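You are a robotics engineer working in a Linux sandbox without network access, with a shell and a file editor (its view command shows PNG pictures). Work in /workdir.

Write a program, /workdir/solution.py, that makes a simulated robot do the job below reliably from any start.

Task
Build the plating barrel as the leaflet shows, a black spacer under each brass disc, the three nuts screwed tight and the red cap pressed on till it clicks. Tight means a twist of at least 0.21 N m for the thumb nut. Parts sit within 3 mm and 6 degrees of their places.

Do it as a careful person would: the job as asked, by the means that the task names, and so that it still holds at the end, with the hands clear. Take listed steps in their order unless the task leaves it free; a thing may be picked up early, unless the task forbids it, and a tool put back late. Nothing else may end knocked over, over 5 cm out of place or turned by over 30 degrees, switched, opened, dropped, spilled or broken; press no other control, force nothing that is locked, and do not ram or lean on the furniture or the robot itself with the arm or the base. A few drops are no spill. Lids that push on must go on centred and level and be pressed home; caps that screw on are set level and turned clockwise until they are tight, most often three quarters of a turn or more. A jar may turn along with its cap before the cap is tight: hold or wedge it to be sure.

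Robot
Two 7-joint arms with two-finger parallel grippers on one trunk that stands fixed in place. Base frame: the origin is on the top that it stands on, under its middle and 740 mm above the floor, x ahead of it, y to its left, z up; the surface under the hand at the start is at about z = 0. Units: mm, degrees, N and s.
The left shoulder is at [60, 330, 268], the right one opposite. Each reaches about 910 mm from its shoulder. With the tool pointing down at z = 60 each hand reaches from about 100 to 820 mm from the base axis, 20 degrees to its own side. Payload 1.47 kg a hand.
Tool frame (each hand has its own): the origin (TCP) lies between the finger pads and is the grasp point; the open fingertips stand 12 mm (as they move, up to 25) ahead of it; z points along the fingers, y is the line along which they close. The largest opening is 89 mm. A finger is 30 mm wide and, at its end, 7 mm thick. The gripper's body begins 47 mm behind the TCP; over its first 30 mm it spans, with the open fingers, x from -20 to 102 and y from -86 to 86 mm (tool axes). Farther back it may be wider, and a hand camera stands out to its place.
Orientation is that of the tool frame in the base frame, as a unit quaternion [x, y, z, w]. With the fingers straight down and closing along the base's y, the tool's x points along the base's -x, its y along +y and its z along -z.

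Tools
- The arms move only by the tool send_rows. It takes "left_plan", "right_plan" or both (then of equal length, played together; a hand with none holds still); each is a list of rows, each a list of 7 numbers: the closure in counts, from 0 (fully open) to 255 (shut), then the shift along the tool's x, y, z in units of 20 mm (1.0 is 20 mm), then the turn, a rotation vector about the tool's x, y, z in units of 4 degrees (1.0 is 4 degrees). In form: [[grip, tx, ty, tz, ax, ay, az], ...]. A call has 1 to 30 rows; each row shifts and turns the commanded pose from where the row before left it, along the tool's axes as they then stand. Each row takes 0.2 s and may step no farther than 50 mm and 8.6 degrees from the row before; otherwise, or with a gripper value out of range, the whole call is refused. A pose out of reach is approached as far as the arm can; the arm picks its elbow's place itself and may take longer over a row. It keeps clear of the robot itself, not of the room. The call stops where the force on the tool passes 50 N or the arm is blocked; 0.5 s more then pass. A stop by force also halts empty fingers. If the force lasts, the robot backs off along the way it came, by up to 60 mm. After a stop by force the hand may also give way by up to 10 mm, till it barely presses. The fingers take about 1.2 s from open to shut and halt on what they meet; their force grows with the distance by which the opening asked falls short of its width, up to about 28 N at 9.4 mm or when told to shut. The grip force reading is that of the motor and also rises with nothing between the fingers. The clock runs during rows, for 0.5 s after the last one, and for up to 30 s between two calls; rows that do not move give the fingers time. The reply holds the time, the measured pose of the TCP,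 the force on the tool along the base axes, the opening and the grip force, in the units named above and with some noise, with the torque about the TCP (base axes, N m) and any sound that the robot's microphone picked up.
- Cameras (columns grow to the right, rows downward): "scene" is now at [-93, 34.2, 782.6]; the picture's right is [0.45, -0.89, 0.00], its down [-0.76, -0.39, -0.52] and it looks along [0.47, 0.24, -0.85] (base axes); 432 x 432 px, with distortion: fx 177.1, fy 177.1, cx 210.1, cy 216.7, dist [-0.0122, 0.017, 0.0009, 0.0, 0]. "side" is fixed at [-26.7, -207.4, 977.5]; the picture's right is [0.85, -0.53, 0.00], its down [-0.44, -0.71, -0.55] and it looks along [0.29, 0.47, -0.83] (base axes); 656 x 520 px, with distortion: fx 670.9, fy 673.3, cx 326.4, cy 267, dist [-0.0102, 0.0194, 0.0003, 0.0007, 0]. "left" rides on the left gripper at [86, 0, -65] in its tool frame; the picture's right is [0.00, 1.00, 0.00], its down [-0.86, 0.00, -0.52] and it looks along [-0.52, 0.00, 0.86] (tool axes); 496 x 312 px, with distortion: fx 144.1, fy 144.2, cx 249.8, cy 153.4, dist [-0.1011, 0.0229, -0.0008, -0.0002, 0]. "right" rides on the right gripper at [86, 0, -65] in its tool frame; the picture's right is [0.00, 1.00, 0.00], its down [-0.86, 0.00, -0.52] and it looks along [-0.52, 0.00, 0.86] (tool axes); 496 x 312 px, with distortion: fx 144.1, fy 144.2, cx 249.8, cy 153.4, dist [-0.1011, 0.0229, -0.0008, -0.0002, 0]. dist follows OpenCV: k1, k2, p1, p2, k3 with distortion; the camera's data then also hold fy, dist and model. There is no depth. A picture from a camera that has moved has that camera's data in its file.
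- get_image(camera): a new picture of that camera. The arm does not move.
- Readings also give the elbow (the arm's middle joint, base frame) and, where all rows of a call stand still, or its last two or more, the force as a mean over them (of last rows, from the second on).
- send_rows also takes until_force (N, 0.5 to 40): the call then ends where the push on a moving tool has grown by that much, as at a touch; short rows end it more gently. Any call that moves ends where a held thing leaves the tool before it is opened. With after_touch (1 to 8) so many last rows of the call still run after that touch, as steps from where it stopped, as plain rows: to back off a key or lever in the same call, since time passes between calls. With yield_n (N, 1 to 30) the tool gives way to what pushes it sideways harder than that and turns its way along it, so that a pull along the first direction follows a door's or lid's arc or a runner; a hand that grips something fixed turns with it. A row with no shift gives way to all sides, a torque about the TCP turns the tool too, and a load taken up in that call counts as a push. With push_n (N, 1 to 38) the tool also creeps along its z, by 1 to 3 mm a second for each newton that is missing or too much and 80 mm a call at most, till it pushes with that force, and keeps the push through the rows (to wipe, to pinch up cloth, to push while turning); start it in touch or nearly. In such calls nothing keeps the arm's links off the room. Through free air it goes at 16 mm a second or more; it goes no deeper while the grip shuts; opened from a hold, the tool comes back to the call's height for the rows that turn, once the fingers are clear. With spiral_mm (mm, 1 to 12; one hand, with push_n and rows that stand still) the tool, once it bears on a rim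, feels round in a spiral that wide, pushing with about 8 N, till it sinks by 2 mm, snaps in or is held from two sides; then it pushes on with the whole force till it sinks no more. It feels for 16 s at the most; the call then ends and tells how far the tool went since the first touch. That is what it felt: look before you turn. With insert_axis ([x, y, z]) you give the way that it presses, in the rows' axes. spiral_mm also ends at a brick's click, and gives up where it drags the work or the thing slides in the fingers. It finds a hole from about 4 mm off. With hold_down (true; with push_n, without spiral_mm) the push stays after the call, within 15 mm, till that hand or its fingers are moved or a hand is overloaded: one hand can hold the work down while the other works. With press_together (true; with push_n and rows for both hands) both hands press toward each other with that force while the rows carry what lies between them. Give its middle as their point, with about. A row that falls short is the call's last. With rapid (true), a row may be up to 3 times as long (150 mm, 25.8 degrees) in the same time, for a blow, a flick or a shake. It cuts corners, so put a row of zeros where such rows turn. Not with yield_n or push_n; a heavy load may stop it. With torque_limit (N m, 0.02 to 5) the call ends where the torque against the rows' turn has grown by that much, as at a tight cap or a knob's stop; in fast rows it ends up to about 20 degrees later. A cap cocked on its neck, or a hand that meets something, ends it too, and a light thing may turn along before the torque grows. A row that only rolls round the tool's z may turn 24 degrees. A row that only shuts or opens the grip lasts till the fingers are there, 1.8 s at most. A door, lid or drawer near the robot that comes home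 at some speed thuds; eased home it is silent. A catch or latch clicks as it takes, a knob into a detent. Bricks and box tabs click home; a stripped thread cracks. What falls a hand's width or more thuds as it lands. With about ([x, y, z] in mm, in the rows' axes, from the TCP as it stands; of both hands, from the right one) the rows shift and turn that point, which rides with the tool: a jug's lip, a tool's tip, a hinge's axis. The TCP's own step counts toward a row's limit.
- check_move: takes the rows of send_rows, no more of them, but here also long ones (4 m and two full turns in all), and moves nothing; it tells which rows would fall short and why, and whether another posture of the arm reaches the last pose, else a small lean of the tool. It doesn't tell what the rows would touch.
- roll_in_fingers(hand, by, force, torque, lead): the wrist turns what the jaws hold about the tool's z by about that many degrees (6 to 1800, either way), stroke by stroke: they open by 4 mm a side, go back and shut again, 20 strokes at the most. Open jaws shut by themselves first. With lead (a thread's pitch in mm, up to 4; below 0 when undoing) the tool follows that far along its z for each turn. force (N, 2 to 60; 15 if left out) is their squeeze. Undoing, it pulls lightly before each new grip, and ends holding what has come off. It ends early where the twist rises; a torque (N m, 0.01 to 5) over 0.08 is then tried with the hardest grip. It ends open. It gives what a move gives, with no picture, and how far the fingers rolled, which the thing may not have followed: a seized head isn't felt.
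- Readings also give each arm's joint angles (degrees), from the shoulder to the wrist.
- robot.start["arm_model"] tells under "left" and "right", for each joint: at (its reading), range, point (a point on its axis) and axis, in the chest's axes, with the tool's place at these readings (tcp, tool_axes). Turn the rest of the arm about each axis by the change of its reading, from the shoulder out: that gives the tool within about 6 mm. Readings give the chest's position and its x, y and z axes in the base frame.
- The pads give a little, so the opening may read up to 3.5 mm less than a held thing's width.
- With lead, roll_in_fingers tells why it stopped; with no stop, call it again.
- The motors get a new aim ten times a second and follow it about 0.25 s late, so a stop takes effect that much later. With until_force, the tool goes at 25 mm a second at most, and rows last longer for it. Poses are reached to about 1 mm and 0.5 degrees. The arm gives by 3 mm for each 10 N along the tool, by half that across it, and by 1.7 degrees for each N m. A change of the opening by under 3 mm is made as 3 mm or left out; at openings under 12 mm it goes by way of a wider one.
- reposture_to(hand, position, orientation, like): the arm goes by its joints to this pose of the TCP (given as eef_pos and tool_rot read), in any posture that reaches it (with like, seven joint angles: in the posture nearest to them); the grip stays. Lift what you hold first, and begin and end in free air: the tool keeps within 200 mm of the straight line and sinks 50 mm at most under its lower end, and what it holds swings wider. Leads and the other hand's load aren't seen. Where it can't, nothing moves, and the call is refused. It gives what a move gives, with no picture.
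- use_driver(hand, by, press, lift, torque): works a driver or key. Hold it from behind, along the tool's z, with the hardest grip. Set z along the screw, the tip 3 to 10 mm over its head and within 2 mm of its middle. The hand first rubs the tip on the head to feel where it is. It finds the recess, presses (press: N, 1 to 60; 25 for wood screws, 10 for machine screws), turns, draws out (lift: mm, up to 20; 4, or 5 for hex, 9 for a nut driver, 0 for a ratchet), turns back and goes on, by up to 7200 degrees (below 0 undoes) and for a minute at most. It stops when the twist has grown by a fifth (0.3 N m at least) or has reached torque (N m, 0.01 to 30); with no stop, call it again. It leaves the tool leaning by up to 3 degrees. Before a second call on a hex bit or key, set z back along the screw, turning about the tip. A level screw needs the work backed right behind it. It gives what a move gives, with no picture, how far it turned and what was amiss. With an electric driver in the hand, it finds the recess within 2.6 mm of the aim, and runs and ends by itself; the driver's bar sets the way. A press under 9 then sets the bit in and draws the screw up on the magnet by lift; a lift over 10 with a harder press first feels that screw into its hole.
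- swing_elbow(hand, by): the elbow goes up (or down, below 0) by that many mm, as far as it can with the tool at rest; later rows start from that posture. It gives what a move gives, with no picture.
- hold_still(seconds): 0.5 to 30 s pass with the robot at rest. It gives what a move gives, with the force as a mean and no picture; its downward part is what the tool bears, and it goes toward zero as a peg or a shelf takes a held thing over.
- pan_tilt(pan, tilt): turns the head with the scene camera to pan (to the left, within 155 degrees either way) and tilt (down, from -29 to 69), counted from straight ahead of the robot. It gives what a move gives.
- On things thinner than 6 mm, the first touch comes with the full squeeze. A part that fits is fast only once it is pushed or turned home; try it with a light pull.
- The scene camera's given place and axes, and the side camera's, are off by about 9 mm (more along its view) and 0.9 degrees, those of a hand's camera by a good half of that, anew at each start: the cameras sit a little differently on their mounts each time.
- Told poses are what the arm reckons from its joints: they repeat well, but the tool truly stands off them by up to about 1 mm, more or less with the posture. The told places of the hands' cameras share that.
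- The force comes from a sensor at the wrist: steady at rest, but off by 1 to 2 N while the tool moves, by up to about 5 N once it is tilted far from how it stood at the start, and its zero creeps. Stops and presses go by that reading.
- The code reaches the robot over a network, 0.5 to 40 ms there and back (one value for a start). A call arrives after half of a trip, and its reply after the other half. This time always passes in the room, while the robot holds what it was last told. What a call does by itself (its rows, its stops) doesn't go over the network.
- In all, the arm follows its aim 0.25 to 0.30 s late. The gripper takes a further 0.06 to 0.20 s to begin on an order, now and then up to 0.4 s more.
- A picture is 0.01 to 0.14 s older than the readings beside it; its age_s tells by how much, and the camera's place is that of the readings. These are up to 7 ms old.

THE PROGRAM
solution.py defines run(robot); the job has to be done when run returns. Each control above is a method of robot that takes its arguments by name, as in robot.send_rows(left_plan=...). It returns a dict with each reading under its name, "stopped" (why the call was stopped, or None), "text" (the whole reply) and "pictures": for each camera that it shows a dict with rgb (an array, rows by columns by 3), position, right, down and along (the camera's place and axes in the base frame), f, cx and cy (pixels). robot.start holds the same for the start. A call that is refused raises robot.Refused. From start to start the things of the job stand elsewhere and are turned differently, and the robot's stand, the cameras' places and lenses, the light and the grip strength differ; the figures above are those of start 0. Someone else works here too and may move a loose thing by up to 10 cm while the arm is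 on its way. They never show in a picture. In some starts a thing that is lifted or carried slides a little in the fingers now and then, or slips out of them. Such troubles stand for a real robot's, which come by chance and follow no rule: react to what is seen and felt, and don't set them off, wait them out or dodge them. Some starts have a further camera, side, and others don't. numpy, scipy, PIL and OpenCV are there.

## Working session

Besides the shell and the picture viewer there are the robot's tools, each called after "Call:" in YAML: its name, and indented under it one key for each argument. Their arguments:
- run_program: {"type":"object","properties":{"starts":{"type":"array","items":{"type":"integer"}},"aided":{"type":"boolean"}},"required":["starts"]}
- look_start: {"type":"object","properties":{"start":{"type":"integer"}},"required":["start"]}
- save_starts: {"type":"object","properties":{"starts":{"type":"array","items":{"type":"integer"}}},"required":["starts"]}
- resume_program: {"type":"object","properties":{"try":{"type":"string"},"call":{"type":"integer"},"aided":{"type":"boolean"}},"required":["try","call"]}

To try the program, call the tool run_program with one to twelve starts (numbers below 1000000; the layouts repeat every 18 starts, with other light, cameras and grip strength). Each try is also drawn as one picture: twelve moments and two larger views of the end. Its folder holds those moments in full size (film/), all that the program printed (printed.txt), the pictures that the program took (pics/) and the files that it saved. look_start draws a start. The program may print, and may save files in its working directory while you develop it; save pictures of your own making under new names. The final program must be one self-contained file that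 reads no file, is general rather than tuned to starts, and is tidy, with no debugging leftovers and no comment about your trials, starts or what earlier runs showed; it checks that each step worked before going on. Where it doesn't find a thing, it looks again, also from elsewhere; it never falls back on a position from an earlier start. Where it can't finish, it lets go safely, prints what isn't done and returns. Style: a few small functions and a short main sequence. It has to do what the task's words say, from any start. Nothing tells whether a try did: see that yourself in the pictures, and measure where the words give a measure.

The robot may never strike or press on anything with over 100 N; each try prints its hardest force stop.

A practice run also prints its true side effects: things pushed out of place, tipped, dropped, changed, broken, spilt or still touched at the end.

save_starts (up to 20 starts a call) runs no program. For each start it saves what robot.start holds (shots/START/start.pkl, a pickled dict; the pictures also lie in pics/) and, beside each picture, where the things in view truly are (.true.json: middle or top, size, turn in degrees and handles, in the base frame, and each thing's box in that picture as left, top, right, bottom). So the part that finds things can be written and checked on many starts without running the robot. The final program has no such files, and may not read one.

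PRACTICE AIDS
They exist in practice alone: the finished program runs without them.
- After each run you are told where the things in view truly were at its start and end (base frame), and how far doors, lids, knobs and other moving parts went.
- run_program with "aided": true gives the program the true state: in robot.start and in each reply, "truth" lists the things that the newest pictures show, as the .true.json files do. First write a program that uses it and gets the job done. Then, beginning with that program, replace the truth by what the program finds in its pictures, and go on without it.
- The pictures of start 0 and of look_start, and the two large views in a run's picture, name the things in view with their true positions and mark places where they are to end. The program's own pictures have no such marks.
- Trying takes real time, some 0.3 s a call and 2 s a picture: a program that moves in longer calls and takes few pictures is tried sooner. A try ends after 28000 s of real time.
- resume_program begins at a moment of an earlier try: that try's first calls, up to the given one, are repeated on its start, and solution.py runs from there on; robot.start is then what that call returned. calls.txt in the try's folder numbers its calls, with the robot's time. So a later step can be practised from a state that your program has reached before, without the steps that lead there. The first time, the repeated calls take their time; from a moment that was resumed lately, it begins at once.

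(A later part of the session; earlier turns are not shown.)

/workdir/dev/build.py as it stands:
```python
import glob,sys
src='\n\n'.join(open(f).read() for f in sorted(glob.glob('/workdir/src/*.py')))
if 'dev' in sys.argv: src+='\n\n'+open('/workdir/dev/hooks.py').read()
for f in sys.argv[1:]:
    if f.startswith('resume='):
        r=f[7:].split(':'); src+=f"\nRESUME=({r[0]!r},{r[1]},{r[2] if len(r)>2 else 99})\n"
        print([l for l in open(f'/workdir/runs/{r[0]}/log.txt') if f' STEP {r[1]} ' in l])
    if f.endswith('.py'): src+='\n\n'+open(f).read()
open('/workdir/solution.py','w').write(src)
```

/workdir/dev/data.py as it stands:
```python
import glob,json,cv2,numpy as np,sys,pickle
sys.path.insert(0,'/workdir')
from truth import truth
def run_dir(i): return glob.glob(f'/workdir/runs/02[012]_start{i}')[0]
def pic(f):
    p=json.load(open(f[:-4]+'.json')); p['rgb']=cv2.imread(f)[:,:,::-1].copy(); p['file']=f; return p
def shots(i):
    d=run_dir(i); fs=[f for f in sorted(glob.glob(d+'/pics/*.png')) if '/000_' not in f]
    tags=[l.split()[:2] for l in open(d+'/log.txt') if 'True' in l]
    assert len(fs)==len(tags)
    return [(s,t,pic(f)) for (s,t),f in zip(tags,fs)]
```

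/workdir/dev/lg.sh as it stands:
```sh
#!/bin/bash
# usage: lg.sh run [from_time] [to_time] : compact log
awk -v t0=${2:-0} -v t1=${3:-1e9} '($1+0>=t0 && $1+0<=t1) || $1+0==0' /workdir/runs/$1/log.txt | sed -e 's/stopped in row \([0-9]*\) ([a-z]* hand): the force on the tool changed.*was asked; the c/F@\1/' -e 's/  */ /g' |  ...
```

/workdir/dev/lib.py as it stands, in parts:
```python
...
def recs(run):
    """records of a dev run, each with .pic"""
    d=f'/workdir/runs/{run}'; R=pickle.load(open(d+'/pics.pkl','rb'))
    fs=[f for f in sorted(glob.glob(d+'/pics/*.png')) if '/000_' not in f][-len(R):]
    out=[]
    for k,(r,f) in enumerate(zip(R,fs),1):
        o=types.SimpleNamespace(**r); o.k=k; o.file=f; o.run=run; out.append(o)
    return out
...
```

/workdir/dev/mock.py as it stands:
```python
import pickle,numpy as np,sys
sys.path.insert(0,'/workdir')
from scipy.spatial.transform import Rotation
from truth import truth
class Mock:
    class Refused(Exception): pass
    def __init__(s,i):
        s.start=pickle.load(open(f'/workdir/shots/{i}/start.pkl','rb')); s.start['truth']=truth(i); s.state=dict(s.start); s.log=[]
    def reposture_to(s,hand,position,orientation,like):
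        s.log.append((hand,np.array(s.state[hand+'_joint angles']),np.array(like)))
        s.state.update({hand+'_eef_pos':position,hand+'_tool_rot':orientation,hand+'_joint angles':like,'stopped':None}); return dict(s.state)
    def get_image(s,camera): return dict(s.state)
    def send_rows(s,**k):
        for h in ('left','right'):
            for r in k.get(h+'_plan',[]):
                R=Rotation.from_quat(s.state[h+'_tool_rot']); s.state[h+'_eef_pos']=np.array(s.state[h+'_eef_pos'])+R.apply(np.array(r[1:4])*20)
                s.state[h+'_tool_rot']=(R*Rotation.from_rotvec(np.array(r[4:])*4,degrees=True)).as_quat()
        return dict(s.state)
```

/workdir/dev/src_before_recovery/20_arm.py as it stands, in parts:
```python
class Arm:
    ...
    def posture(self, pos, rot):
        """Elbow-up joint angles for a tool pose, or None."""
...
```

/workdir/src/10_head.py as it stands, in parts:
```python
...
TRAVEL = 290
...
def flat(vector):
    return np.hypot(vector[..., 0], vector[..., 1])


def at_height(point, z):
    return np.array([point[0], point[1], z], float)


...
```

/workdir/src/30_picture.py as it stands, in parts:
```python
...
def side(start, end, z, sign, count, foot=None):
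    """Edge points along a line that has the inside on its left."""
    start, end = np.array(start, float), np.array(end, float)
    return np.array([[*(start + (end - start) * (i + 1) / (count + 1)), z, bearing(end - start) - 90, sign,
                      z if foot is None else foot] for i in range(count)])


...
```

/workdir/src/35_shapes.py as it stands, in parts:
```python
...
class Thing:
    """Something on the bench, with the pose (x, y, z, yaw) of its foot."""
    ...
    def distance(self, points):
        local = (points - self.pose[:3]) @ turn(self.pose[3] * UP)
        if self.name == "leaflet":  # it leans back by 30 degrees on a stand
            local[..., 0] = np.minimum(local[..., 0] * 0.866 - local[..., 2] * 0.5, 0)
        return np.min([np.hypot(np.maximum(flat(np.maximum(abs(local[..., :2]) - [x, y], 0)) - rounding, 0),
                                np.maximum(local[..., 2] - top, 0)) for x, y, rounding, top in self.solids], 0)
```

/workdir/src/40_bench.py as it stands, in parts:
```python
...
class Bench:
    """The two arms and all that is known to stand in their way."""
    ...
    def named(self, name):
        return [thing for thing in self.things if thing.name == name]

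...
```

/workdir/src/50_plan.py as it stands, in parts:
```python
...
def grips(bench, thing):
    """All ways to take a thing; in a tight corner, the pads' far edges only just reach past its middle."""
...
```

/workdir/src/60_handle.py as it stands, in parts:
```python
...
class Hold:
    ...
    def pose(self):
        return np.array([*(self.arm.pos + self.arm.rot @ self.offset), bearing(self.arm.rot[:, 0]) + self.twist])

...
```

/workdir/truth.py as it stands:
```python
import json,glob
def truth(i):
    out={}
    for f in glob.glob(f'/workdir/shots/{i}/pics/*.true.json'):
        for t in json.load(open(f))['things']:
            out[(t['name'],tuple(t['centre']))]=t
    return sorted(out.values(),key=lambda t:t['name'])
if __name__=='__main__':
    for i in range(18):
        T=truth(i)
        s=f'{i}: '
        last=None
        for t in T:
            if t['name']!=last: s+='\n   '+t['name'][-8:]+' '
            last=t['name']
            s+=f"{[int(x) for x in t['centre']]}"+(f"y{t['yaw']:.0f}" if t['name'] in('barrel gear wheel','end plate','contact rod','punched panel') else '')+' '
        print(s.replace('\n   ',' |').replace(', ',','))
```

```bash
cd /workdir/dev; cat > t48.py <<'E'
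from lib import *
from mock import Mock
R=recs('035_start19'); b=Bench(Mock(1)); b.things=[Thing(n,p) for n,p in R[-1].things]; b.wheel=b.named('wheel')[0]; b.working=b.arms[0]
for name,pt in (('spacer',(75,240,0)),('spacer',(70,245,0)),('disc',(85,232,0)),('nut',(80,235,0))):
    t=Thing(name,[*pt,0]); P=grips(b,t)
    print(name,pt,flat(t.pose[:2]-[60,330]).round(),[(p.arm.side[0],p.heading,p.lean,round(p.cost,1),p.arm.posture(at_height(p.pos,TRAVEL),p.rot) is not None) for p in P[:5]])
R=recs('036_start8'); b=Bench(Mock(8)); b.things=[Thing(n,p) for n,p in R[115].things]; b.wheel=b.named('wheel')[0]
t=Thing('spacer',[344.5,-2,0,0]); print([(o.name,o.distance(t.pose[:3]).round()) for o in b.things if o.distance(t.pose[:3])<60],[(p.arm.side[0],p.heading,p.lean,round(p.cost,1)) for p in grips(b,t)[:5]])
E
python3 t48.py
```

```text
spacer (75, 240, 0) 91.0 [('l', np.float64(285.0), 20, np.float64(18.2), True), ('l', np.float64(270.0), 20, np.float64(18.9), True)]
spacer (70, 245, 0) 86.0 []
disc (85, 232, 0) 101.0 [('l', np.float64(285.0), 35, np.float64(7.9), True)]
nut (80, 235, 0) 97.0 [('l', np.float64(285.0), 20, np.float64(14.1), True), ('l', np.float64(270.0), 20, np.float64(16.1), True)]
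[('tray', np.float64(22.0)), ('rod', np.float64(43.0))] [('r', np.float64(15.0), 20, np.float64(10.1)), ('l', np.float64(15.0), 20, np.float64(11.5)), ('r', np.float64(30.0), 20, np.float64(12.7)), ('r', np.float64(0.0), 20, np.float64(13.1)), ('l', np.float64(0.0), 20, np.float64(14.1))]
```

```bash
cd /workdir; python3 dev/build.py dev; python3 -m py_compile solution.py; python3 -m pyflakes solution.py 2>/dev/null | head
```

```text
(no output)
```

Call:
run_program:
  starts: [18,19]
  aided: true

```text
start 18: the program ran to its end; ended at 1362 s after 910 calls; force stops 0; side effects: none; picture: runs/037_start18/film.png
truly, at the start (base frame, mm): barrel gear wheel middle [300.0, 238.0, 65.0], turned -91.0 degrees; punched panel middle [197.0, 415.0, 53.0], turned -77.0 degrees; punched panel middle [230.0, 423.0, 53.0], turned -77.0 degrees; punched panel middle [263.0, 431.0, 53.0], turned -77.0 degrees; punched panel middle [296.0, 438.0, 53.0], turned -77.0 degrees; punched panel middle [329.0, 446.0, 53.0], turned -77.0 degrees; punched panel middle [363.0, 454.0, 53.0], turned -77.0 degrees; contact rod middle [350.0, 55.0, 74.0], turned -90.0 degrees; spacer middle [432.0, 322.0, 8.0], turned -93.0 degrees; contact disc middle [429.0, 268.0, 4.0], turned -123.0 degrees; spacer middle [447.0, 171.0, 8.0], turned 116.0 degrees; contact disc middle [288.0, -1.0, 22.0], turned -90.0 degrees; spacer middle [170.0, 223.0, 8.0], turned -7.0 degrees; contact disc middle [288.0, -57.0, 22.0], turned -90.0 degrees; end plate middle [237.0, 614.0, 12.0], turned 161.0 degrees; bearing bush middle [161.0, 284.0, 11.0], turned -16.0 degrees
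truly, at the end (base frame, mm): barrel gear wheel middle [308.0, 241.0, 65.0], turned -101.0 degrees; punched panel middle [256.0, 251.0, 61.0], turned 80.0 degrees; punched panel middle [290.0, 290.0, 61.0], turned -160.0 degrees; punched panel middle [274.0, 201.0, 61.0], turned 140.0 degrees; punched panel middle [325.0, 192.0, 61.0], turned -160.0 degrees; punched panel middle [359.0, 231.0, 61.0], turned 79.0 degrees; punched panel middle [341.0, 280.0, 61.0], turned 139.0 degrees; contact rod middle [308.0, 241.0, 82.0], turned -72.0 degrees; spacer middle [308.0, 240.0, 62.0], turned -179.0 degrees; contact disc middle [308.0, 241.0, 98.0], turned -119.0 degrees; spacer middle [308.0, 241.0, 38.0], turned 148.0 degrees; contact disc middle [308.0, 241.0, 74.0], turned -60.0 degrees; spacer middle [308.0, 241.0, 86.0], turned 42.0 degrees; contact disc middle [309.0, 241.0, 50.0], turned -62.0 degrees; end plate middle [308.0, 240.0, 119.0], turned 19.0 degrees; bearing bush middle [308.0, 241.0, 130.0], turned -59.0 degrees
The plating barrel is built.

start 19: the program ran to its end; ended at 1184 s after 825 calls; force stops 0; side effects: none; picture: runs/037_start19/film.png
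truly, at the start (base frame, mm): barrel gear wheel middle [316.0, 316.0, 65.0], turned -81.0 degrees; punched panel middle [112.0, 481.0, 53.0], turned -69.0 degrees; punched panel middle [144.0, 493.0, 53.0], turned -69.0 degrees; punched panel middle [176.0, 506.0, 53.0], turned -69.0 degrees; punched panel middle [207.0, 518.0, 53.0], turned -69.0 degrees; punched panel middle [239.0, 530.0, 53.0], turned -69.0 degrees; punched panel middle [271.0, 542.0, 53.0], turned -69.0 degrees; contact rod middle [358.0, 166.0, 74.0], turned -87.0 degrees; spacer middle [131.0, 199.0, 8.0], turned 72.0 degrees; contact disc middle [181.0, 243.0, 4.0], turned -173.0 degrees; spacer middle [183.0, 294.0, 8.0], turned -100.0 degrees; contact disc middle [299.0, 107.0, 22.0], turned -87.0 degrees; spacer middle [196.0, 337.0, 8.0], turned -59.0 degrees; contact disc middle [302.0, 51.0, 22.0], turned -87.0 degrees; end plate middle [168.0, 697.0, 12.0], turned -6.0 degrees; bearing bush middle [448.0, 141.0, 11.0], turned 116.0 degrees
truly, at the end (base frame, mm): barrel gear wheel middle [328.0, 332.0, 65.0], turned -84.0 degrees; punched panel middle [276.0, 326.0, 61.0], turned 96.0 degrees; punched panel middle [297.0, 374.0, 61.0], turned -144.0 degrees; punched panel middle [306.0, 285.0, 61.0], turned 156.0 degrees; punched panel middle [358.0, 290.0, 61.0], turned -144.0 degrees; punched panel middle [380.0, 337.0, 61.0], turned 96.0 degrees; punched panel middle [349.0, 380.0, 61.0], turned 155.0 degrees; contact rod middle [327.0, 332.0, 82.0], turned -72.0 degrees; spacer middle [328.0, 332.0, 38.0], turned 120.0 degrees; contact disc middle [328.0, 332.0, 98.0], turned -153.0 degrees; spacer middle [327.0, 332.0, 62.0], turned -99.0 degrees; contact disc middle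 [327.0, 332.0, 50.0], turned -38.0 degrees; spacer middle [328.0, 332.0, 86.0], turned 112.0 degrees; contact disc middle [328.0, 332.0, 74.0], turned -9.0 degrees; end plate middle [328.0, 333.0, 119.0], turned -84.0 degrees; bearing bush middle [328.0, 332.0, 130.0], turned 152.0 degrees
Trouble: neither hand can get there.
Trouble: the left arm does not get down far enough.
The plating barrel is built.
```

View /workdir/runs/037_start18/film.png

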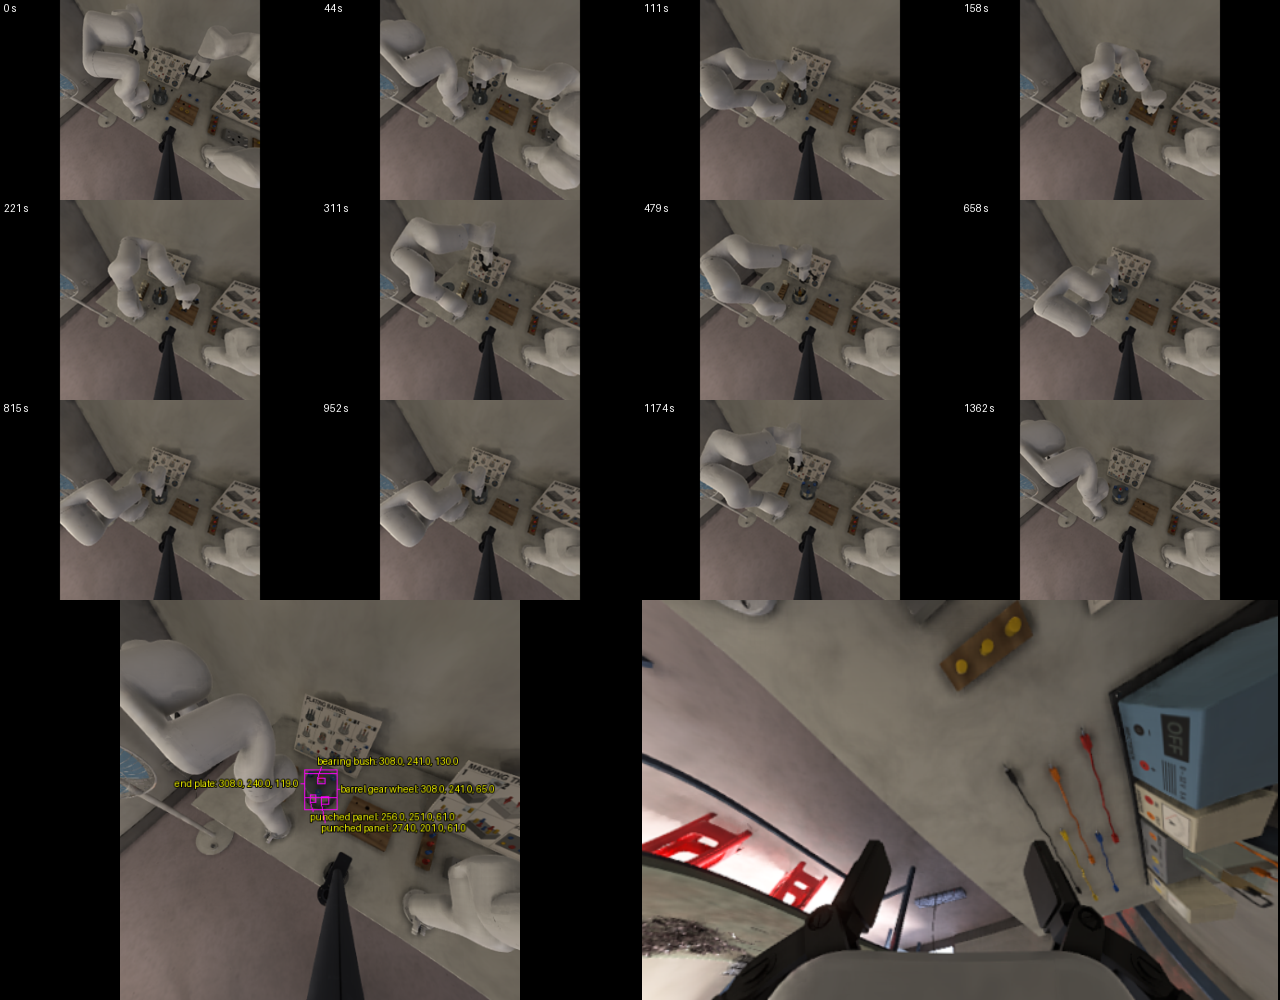

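```bash
cd /workdir; dev/lg.sh 037_start18 660 2000 170 | grep -v "sweep\|offset" | cut -c1-150 | tail -95
```

```text
 0.0 #0 STEP 0 survey
 674.6 #484 ! l [306.5 305.6 148.1] F [ 0.1 -0.5 -0.1] T [-0.02, 0.0, -0.11] op 29.6 TORQUE
 691.3 #495 tighten 0.10 rest -0.03 z 144.3
 697.9 #500 ! l [306.6 306.5 148.7] F [ 0.7 0.5 -0.2] T [0.0, -0.03, -0.16] op 29.6 TORQUE
 714.1 #511 tighten 0.14 rest -0.03 z 143.3
 731.3 #522 tighten 0.19 rest -0.03 z 142.0
 746.5 #532 tighten 0.28 rest -0.03 z 142.2
 754.0 #537 shows nut pic68 0.79+0.73 dz -1.4 true None
 754.0 #537 STEP 16 fit_nut 120
 759.8 #541 hover nut l [142 78 0] h=-75 lean=0 cost=0.4
 761.8 #543 locate nut pic69 moved [-0.8 -1.3 0. ] score 0.72 support 0.78 
 769.6 #548 held nut 29.2
 771.4 #550 hover nut l [247 217 117] h=11 lean=0 cost=0.7
 772.6 #552 locate wheel pic70 moved [ 0.2 0.2 -2.4] score 0.61 support 0.68 err [ 1.4 0.1 -0.3]
 772.6 #552 scan pic70 shift -0.0 score 0.08
 777.8 #555 ! l [245.9 219.7 152.1] F [0. 0.1 0.4] T [0.01, 0.03, -0.02] op 29.2 FORCE
 861.0 #596 ! l [246.9 220.4 147.1] F [-0.5 0.4 1.4] T [0.01, -0.18, -0.12] op 30.0 TORQUE
 877.2 #607 tighten 0.24 rest -0.03 z 143.4
 894.3 #618 tighten 0.22 rest -0.03 z 142.1
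 911.4 #629 tighten 0.16 rest -0.03 z 142.0
 929.2 #640 tighten 0.16 rest -0.03 z 142.1
 946.7 #651 tighten 0.20 rest -0.04 z 142.3
 964.3 #662 tighten 0.14 rest -0.03 z 142.2
 981.4 #673 tighten 0.24 rest -0.04 z 142.3
 996.7 #683 tighten 0.26 rest -0.03 z 142.1
1001.9 #688 shows nut pic71 0.75+0.37 dz -3.1 true None
1001.9 #688 STEP 17 fit_nut 240
1006.9 #692 hover nut l [ 462 -102 0] h=-45 lean=0 cost=1.3
1008.9 #694 locate nut pic72 moved [ 2.4 -0.1 0. ] score 0.71 support 0.63 
1017.7 #699 held nut 29.6
1021.4 #701 hover nut l [352 208 117] h=129 lean=0 cost=2.5
1023.4 #703 locate wheel pic73 moved [ 2.2 -0.7 -4.9] score 0.49 support 0.51 err [ 1.6 0.3 -1.1]
1023.4 #703 scan pic73 shift -0.0 score 0.09
1028.5 #706 ! l [351.6 204.1 151.9] F [0.2 0. 0.3] T [0.04, 0.08, -0.03] op 29.6 FORCE
1106.5 #742 ! l [351.7 203.3 147.1] F [0.8 0.5 1. ] T [0.0, 0.05, -0.13] op 29.6 TORQUE
1122.0 #752 tighten 0.26 rest -0.03 z 143.8
1127.7 #757 shows nut pic74 0.78+0.70 dz -0.8 true None
1127.7 #757 STEP 18 fit_bush
1141.8 #761 hover rod l [305 244 32] h=-26 lean=0 cost=0.1
1143.2 #763 locate wheel pic75 moved [ 1.1 -1.1 0.2] score 0.52 support 0.57 err [ 1.7 0.3 -1. ]
1197.0 #796 FOUND wheel [391.5 196. 0. 80. ] true [390. 195. 0. -99. 0.]
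1208.5 #801 hover bush l [160 286 0] h=-30 lean=35 cost=19.6
1210.5 #803 locate bush pic89 moved [ 2. -0.8 0. ] score 0.72 support 0.83 err [ 1. 1.2 16. ]
1218.2 #808 held bush 31.4
1221.2 #810 hover bush l [240 176 0] h=-90 lean=35 cost=2.8
1234.3 #819 hover bush l [240 176 0] h=-45 lean=0 cost=0.1
1236.3 #821 locate bush pic90 moved [0.5 0.2 0. ] score 0.78 support 0.76 err [ 1.5 0.2 -13. ]
1244.0 #826 held bush 31.4
1246.1 #828 hover bush l [391 196 119] h=-25 lean=0 cost=0.0
1248.1 #830 inhand bush true-est(tool) [0. 0.4 0.2] tilt 0.0 op 31.4
1248.1 #830 locate wheel pic91 moved [ 0.2 -0.2 0.2] score 0.48 support 0.54 err [ 1.7 0.8 -0.8]
1248.1 #830 scan pic91 shift -0.0 score 0.21
1256.8 #836 ! l [391.7 195.4 168.9] F [-0.5 0.4 0.4] T [-0.07, 0.02, -0.03] op 31.4 FORCE
1256.8 #836 touches [ 0.2 0. 39.3]
1260.1 #839 ! l [392.5 195. 169.5] F [-0.2 0.4 0. ] T [-0.06, 0.05, -0.03] op 31.4 FORCE
1260.1 #839 touches [ 0.2 0. 39.3]
1269.4 #848 shows bush pic92 0.87+0.70 dz -1.4 true [390. 196. 119. -58. 0.]
1269.4 #848 STEP 19 fit_cap
1274.7 #852 hover cap l [350 -52 20] h=-60 lean=0 cost=3.7
1277.5 #854 locate cap pic93 moved [ 1.2 -4.9 0. ] score 0.65 support 0.63 
1285.2 #859 held cap 18.9
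1287.4 #861 hover cap l [391 195 142] h=-25 lean=0 cost=0.0
1289.4 #863 locate wheel pic94 moved [-0.2 0.3 -0.2] score 0.39 support 0.39 err [ 1.5 1.1 -1. ]
1289.4 #863 scan pic94 shift -0.2 score 0.08
1295.2 #865 ! l [392.2 195.2 172.3] F [-0.7 0. 1. ] T [-0.09, 0.01, -0.03] op 18.9 snap FORCE
1298.2 #869 shows cap pic95 0.72+0.65 dz -0.7 true None
1298.2 #869 STEP 20 put_back
1301.4 #873 hover bush l [391 196 119] h=-25 lean=0 cost=0.1
1302.6 #875 locate wheel pic96 moved [-0.5 -0.1 -0.1] score 0.37 support 0.37 err [ 1.1 1. -1.1]
1355.0 #908 FOUND wheel [310. 242.5 0. 80. ] true [ 308. 241. 0. -101. 0.]
1362.4 #910 end cpu 66.621347302
```

```bash
cd /workdir; awk '$1>=775 && $1<=930' runs/037_start18/moves.txt | sed -e "s/{'push_n': /p/; s/, 'torque_limit': 0.1}/L/; s/send l //; s/  */ /g" | cut -c1-110; grep "tighten\|TORQUE\|TROUBLE\|STEP\|short" runs/037_start19/log.txt | cut -c1-150
```

```text
 775.6 #554 [245.6 220.2 160.2] F [-0.1 -0.2 0.1] T [0.02, -0.01, -0.04] op 29.2 {'until_force': 4} 
 777.8 #555 [245.9 219.7 152.1] F [0. 0.1 0.4] T [0.01, 0.03, -0.02] op 29.2 {'until_force': 4} FORCE
 780.2 #556 [247.3 220.4 151.6] F [1. 2.1 2.5] T [0.05, 0.0, 0.0] op 29.2 p3L 
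 781.2 #557 [246.6 219.8 150.4] F [ 0.2 -0.2 0. ] T [0.02, 0.03, -0.03] op 40.3 
 784.2 #558 [246.9 220.2 149.8] F [ 0.2 -0.4 -0.2] T [0.03, 0.02, -0.04] op 40.3 
 785.0 #559 [246.5 220.2 152.1] F [-0.1 -0.2 0. ] T [0.01, -0.01, -0.04] op 40.3 
 786.4 #560 [246.3 220.1 152.2] F [-1.2 -1.1 0.6] T [0.01, 0.04, -0.04] op 30.0 
 789.8 #561 [247.5 220.6 151.1] F [0.4 2.5 5.3] T [0.08, 0.13, 0.0] op 30.0 p3L 
 791.5 #562 [247.5 220.6 151.1] F [ 0.2 -0.4 0.2] T [0.05, 0.02, -0.04] op 40.3 
 794.4 #563 [246.8 220.2 149.5] F [ 0.1 -0.2 -0.2] T [0.02, 0.01, -0.03] op 40.3 
 795.2 #564 [246.7 220. 150.4] F [ 0.1 -0.2 0. ] T [0.01, 0.02, -0.04] op 40.3 
 796.6 #565 [246.8 220. 150.4] F [0.6 0.2 0. ] T [0.02, 0.03, -0.02] op 30.0 
 800.2 #566 [247.5 220.9 149.4] F [1.7 2.5 2. ] T [0.13, -0.07, -0.01] op 30.0 p3L 
 801.8 #567 [247.5 220.9 149.3] F [ 0.1 -0.3 -0.2] T [0.02, 0.02, -0.03] op 40.0 
 804.8 #568 [247.1 220.5 147.6] F [ 0.2 -0.1 -0.1] T [-0.01, 0.02, -0.02] op 40.0 
 805.5 #569 [247.3 220.3 150. ] F [ 0.3 -0.1 0.1] T [-0.01, 0.03, -0.03] op 40.0 
 806.7 #570 [247.2 220.1 150.1] F [-1.1 -1.1 0.6] T [0.0, 0.08, -0.01] op 29.6 
 810.2 #571 [247.9 220.4 149. ] F [1.7 2.5 3.3] T [-0.02, 0.13, 0.0] op 29.6 p3L 
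 811.8 #572 [247.9 220.4 148.9] F [ 0.3 -0.3 0. ] T [0.02, 0.03, -0.03] op 40.3 
 814.8 #573 [247.2 220.7 147.8] F [ 0.2 -0.3 0.1] T [0.02, 0.02, -0.02] op 40.3 
 815.6 #574 [246.8 220.5 149. ] F [ 0.3 -0.3 0.1] T [0.03, 0.03, -0.03] op 40.3 
 816.8 #575 [246.9 220.5 149. ] F [ 0.5 -0.3 0.2] T [0.02, -0.01, 0.0] op 29.6 
 820.2 #576 [247.1 220.3 147.8] F [1.3 3.4 3.1] T [0.1, -0.01, 0.0] op 29.6 p3L 
 821.8 #577 [247.1 220.3 147.8] F [ 0. -0.1 0.1] T [0.0, -0.01, -0.03] op 40.3 
 824.8 #578 [247.1 220.1 147.1] F [-0.1 -0.3 0.3] T [0.02, -0.03, -0.03] op 40.3 
 825.6 #579 [247.1 220. 147.1] F [0. 0. 0.3] T [-0.03, -0.01, -0.03] op 40.3 
 827.0 #580 [247. 219.9 148.1] F [-1.2 -1.3 0.6] T [0.01, 0.05, -0.03] op 30.0 
 830.4 #581 [247.8 220.4 147. ] F [1.1 2.5 2.4] T [-0.05, -0.08, 0.0] op 30.0 p3L 
 831.6 #582 [246.7 220.1 145.7] F [ 0.2 -0.4 0.2] T [0.04, 0.02, -0.03] op 40.0 
 834.6 #583 [246.8 219.9 145.7] F [ 0.2 -0.3 0. ] T [0.03, 0.03, -0.03] op 40.0 
 835.4 #584 [246.7 220.9 146.8] F [-0.2 -0.4 -0.1] T [0.03, -0.03, -0.03] op 40.0 
 836.8 #585 [246.6 220.8 146.8] F [ 0.3 -0.9 0.1] T [0.03, -0.04, -0.05] op 29.6 
 840.2 #586 [246.8 220.6 146. ] F [-1.6 -0.6 3.1] T [0.08, -0.05, -0.05] op 29.6 p3L 
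 841.2 #587 [246.8 220.6 144.9] F [ 0.2 -0.3 0. ] T [0.01, 0.03, -0.03] op 40.3 
 844.2 #588 [247.3 220.9 145.4] F [ 0.1 -0.4 0.2] T [0.05, 0.01, -0.04] op 40.3 
 845.0 #589 [246.7 220.2 147.6] F [ 0.1 -0.4 0.1] T [0.03, 0.0, -0.03] op 40.3 
 846.4 #590 [246.6 220.2 147.6] F [-0.8 -0.1 0.3] T [0.02, -0.07, -0.07] op 29.6 
 853.0 #591 [247.4 220.5 146.6] F [0.6 3.3 5.1] T [0.12, 0.07, 0.0] op 29.6 p3L 
 854.6 #592 [247.4 220.6 146.6] F [ 0.1 -0.1 0.2] T [0.0, 0.01, -0.03] op 40.3 
 857.4 #593 [246.5 219.9 145. ] F [ 0.1 -0.4 0. ] T [0.03, 0.0, -0.03] op 40.3 
 858.1 #594 [247.4 220.6 147.2] F [ 0. -0.2 0.2] T [0.0, 0.0, -0.03] op 40.3 
 859.3 #595 [246.9 220.4 147.3] F [-2.3 -1.3 0.8] T [0.03, 0.06, -0.02] op 30.0 
 861.0 #596 [246.9 220.4 147.1] F [-0.5 0.4 1.4] T [0.01, -0.18, -0.12] op 30.0 p3L TORQUE
 862.2 #597 [246.9 220.4 147.1] F [-0.2 -0.3 0.1] T [0.03, -0.03, -0.03] op 40.0 
 863.2 #598 [247. 220.2 147.1] F [ 0.2 -0.3 0.2] T [0.03, 0.02, -0.03] op 40.0 
 864.0 #599 [247. 220.2 146.9] F [-0.1 -0.3 0.3] T [0.03, -0.01, -0.03] op 40.0 
 865.1 #600 [246.9 220.2 146.9] F [-0.5 -0.7 0.4] T [0.03, 0.0, -0.02] op 30.0 
 866.5 #601 [246.9 220.1 146.9] F [-2.2 1.2 5.5] T [0.09, 0.06, -0.02] op 30.0 p6} 
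 868.3 #602 [246.9 220.2 146.9] F [-2.3 1.1 5.8] T [0.16, 0.04, 0.14] op 30.0 p6} 
 870.1 #603 [247.1 220.1 146.3] F [ 0.4 -1.6 4.2] T [0.06, 0.07, 0.13] op 29.6 p6} 
 871.9 #604 [246.8 219.9 145.6] F [-2. -0.7 6.2] T [0.06, 0.12, 0.29] op 29.6 p6} 
 873.7 #605 [247.1 220. 144.9] F [-3.7 1.1 7.2] T [0.1, 0.09, 0.12] op 30.0 p6} 
 875.5 #606 [246.9 219.9 144.3] F [-3.1 1.5 7.4] T [0.06, 0.08, 0.21] op 29.6 p6} 
 877.2 #607 [247.3 220.4 143.4] F [-2. 1.3 4.8] T [0.07, 0.08, 0.22] op 30.0 p6} 
 878.6 #608 [247.4 220.4 143.5] F [ 0.5 -0.3 0.4] T [0.03, 0.06, -0.03] op 40.3 
 879.8 #609 [246.7 220.4 141.3] F [ 0.2 -0.2 0. ] T [0.01, 0.04, -0.03] op 40.3 
 880.8 #610 [247.3 220.6 147.5] F [ 0.4 -0.1 0. ] T [-0.01, 0.05, -0.03] op 40.3 
 882.2 #611 [246.8 220.5 147.5] F [-2. -0.9 0.9] T [0.02, -0.01, 0.0] op 30.0 
 883.6 #612 [246.8 220.4 147.4] F [-2.5 0.9 5.1] T [0.0, 0.07, -0.01] op 30.0 p6} 
 885.4 #613 [247.1 219.7 146.5] F [-1.4 -1.5 4.1] T [0.05, 0.03, 0.12] op 29.6 p6} 
 887.1 #614 [247.2 220.3 145.7] F [-1. -0.7 4.2] T [0.05, 0.06, 0.22] op 30.0 p6} 
 888.9 #615 [247.3 220.1 144.9] F [-1.2 -0.6 4. ] T [0.08, 0.04, 0.2] op 29.6 p6} 
 890.7 #616 [247.4 220.1 144.2] F [-1.6 -1.5 4.4] T [0.02, 0.07, 0.2] op 30.0 p6} 
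 892.5 #617 [247.2 220.6 143.4] F [-1.5 1.2 4.8] T [0.16, 0.14, 0.19] op 29.2 p6} 
 894.3 #618 [247.7 221.1 142.1] F [-2.2 1.5 5.1] T [0.12, 0.07, 0.21] op 30.0 p6} 
 895.9 #619 [247.7 221.1 142.1] F [ 0.3 -0.5 0.2] T [0.06, 0.04, -0.03] op 40.3 
 897.1 #620 [247.8 219.9 141.2] F [ 0.6 -1.5 2.9] T [0.04, -0.01, -0.05] op 40.3 
 898.1 #621 [246.7 221.3 146.2] F [ 0.4 -0.9 -0.1] T [0.11, 0.05, -0.03] op 40.3 
 899.3 #622 [246.9 221.1 146.8] F [ 2.2 -0.5 1.1] T [0.1, 0.0, 0.02] op 30.0 
 900.6 #623 [246.9 221. 146.8] F [-0.9 1. 5.4] T [0.07, -0.09, -0.03] op 30.0 p6} 
 902.4 #624 [246.9 220.6 145.9] F [ 0.3 -1.1 4.3] T [0.03, 0.0, 0.04] op 29.6 p6} 
 904.2 #625 [247.1 220.5 145.2] F [-1.2 -0.9 6.9] T [0.04, 0.05, 0.21] op 30.0 p6} 
 906.0 #626 [246.9 220.5 144.2] F [ 0.4 -1.2 4. ] T [0.04, 0.01, 0.17] op 29.6 p6} 
 907.8 #627 [247. 220.6 143.2] F [ 0.5 -1.3 3.8] T [-0.07, 0.04, 0.18] op 30.0 p6} 
 909.6 #628 [246.7 220.4 142. ] F [-0.7 0.9 5.4] T [0.1, 0.13, 0.13] op 29.6 p6} 
 911.4 #629 [246.7 220.6 142. ] F [0. 1.3 5.7] T [0.01, 0.01, 0.21] op 30.0 p6} 
 913.4 #630 [246.7 220.6 142. ] F [ 0.4 -0.3 0.1] T [0.03, 0.05, -0.03] op 40.3 
 914.8 #631 [247.2 221. 141.1] F [ 0. -0.3 3.6] T [0.06, 0.01, -0.04] op 40.3 
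 915.8 #632 [246. 220.1 145.9] F [ 0.3 -0.3 0.1] T [0.02, 0.03, -0.03] op 40.3 
 917.1 #633 [246.6 220. 146. ] F [3.1 0.7 0.1] T [0.01, 0.07, -0.01] op 29.6 
 918.5 #634 [246.7 220. 145.9] F [-0.5 1.3 5. ] T [0.04, 0.19, 0.09] op 29.6 p6} 
 920.3 #635 [246.7 219.8 145.4] F [-0.5 -0.5 4.3] T [0.01, 0.05, 0.12] op 29.6 p6} 
 922.1 #636 [246.4 219.4 144.6] F [-1.6 -0.6 6.8] T [0.09, 0.17, 0.23] op 29.6 p6} 
 923.9 #637 [246.1 219.7 143.5] F [-1.1 -1.3 6.1] T [0.03, 0.13, 0.11] op 29.6 p6} 
 925.7 #638 [246.1 219.8 142.5] F [-1. 0.7 5. ] T [0.07, 0.12, 0.23] op 29.6 p6} 
 927.5 #639 [245.9 219.7 142.1] F [-2.9 2.1 8. ] T [0.02, 0.13, 0.13] op 29.6 p6} 
 929.2 #640 [245.9 220. 142.1] F [-4.7 0.4 7. ] T [0.0, 0.07, 0.3] op 29.6 p6} 
   0.0 #0 STEP 0 survey
  66.8 #48 STEP 1 fit_rod
 115.0 #74 STEP 2 thread spacer 30
 170.2 #116 STEP 3 thread disc 46
 201.2 #140 STEP 4 thread spacer 54
 220.8 #152 TROUBLE neither hand can get there ['fetch', 'set_aside', 'g', 'hover']
 266.4 #183 STEP 5 thread disc 70
 297.0 #207 STEP 6 thread spacer 78
 346.8 #241   ! l [386.5 477.6  48.7] F [-0.8 -0.5  0. ] T [0.03, -0.05, 0.02] op 17.6  left hand out of reach, approached as far as the arm can: row 
 347.6 #242   ! l [386.4 477.4  48.7] F [-1.  -0.2  0.1] T [0.01, -0.06, -0.03] op 17.6  left hand out of reach, approached as far as the arm can: row
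 348.3 #243   ! l [386.3 477.2  47.7] F [-0.6 -0.2  0. ] T [0.01, -0.04, 0.0] op 17.6  left hand out of reach, approached as far as the arm can: row 1
 349.1 #244   ! l [386.3 477.2  47.8] F [-1.  -0.4 -0.2] T [0.04, -0.09, 0.01] op 17.6  left hand out of reach, approached as far as the arm can: row 
 349.8 #245   ! l [386.3 477.2  47.8] F [-0.6 -0.3 -0.1] T [0.02, -0.05, 0.0] op 17.6  left hand out of reach, approached as far as the arm can: row 1
 350.6 #246   ! l [386.3 477.2  47.8] F [-0.7 -0.3  0.3] T [0.01, 0.0, 0.01] op 17.6  left hand out of reach, approached as far as the arm can: row 1 
 350.6 #246 TROUBLE the left arm does not get down far enough ['set_aside', 'seat', 'lower', 'lower']
 407.1 #287 STEP 7 thread disc 94
 459.1 #329 STEP 8 fit_panel 30
 488.8 #353 STEP 9 fit_panel 90
 518.9 #377 STEP 10 fit_panel 150
 549.5 #401 STEP 11 fit_panel 210
 579.4 #425 STEP 12 fit_panel 270
 610.6 #449 STEP 13 fit_panel 330
 642.3 #473 STEP 14 fit_plate
 674.3 #502 STEP 15 fit_nut 0
 795.5 #570   ! l [315.8 390.4 147.2] F [ 1.7  0.6 -0.7] T [-0.04, 0.19, -0.1] op 30.0  TORQUE
 808.2 #579   tighten 0.27 rest -0.01 z 146.2
 815.7 #584 STEP 16 fit_nut 120
 930.3 #638   ! l [278.  294.1 146.7] F [ 1.1 -0.3  0.2] T [-0.02, 0.06, -0.09] op 30.0  TORQUE
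 943.0 #646   tighten 0.29 rest -0.01 z 146.3
 948.5 #651 STEP 17 fit_nut 240
1070.9 #717   ! l [382.8 308.1 148.1] F [0.4 0.5 0.2] T [0.0, 0.09, -0.1] op 30.0  TORQUE
1087.9 #728   tighten 0.24 rest -0.01 z 145.1
1104.6 #739   tighten 0.24 rest -0.02 z 143.7
1114.3 #746   tighten 0.30 rest -0.01 z 145.1
1119.4 #751 STEP 18 fit_bush
1153.2 #778 STEP 19 fit_cap
1180.6 #799 STEP 20 put_back
```

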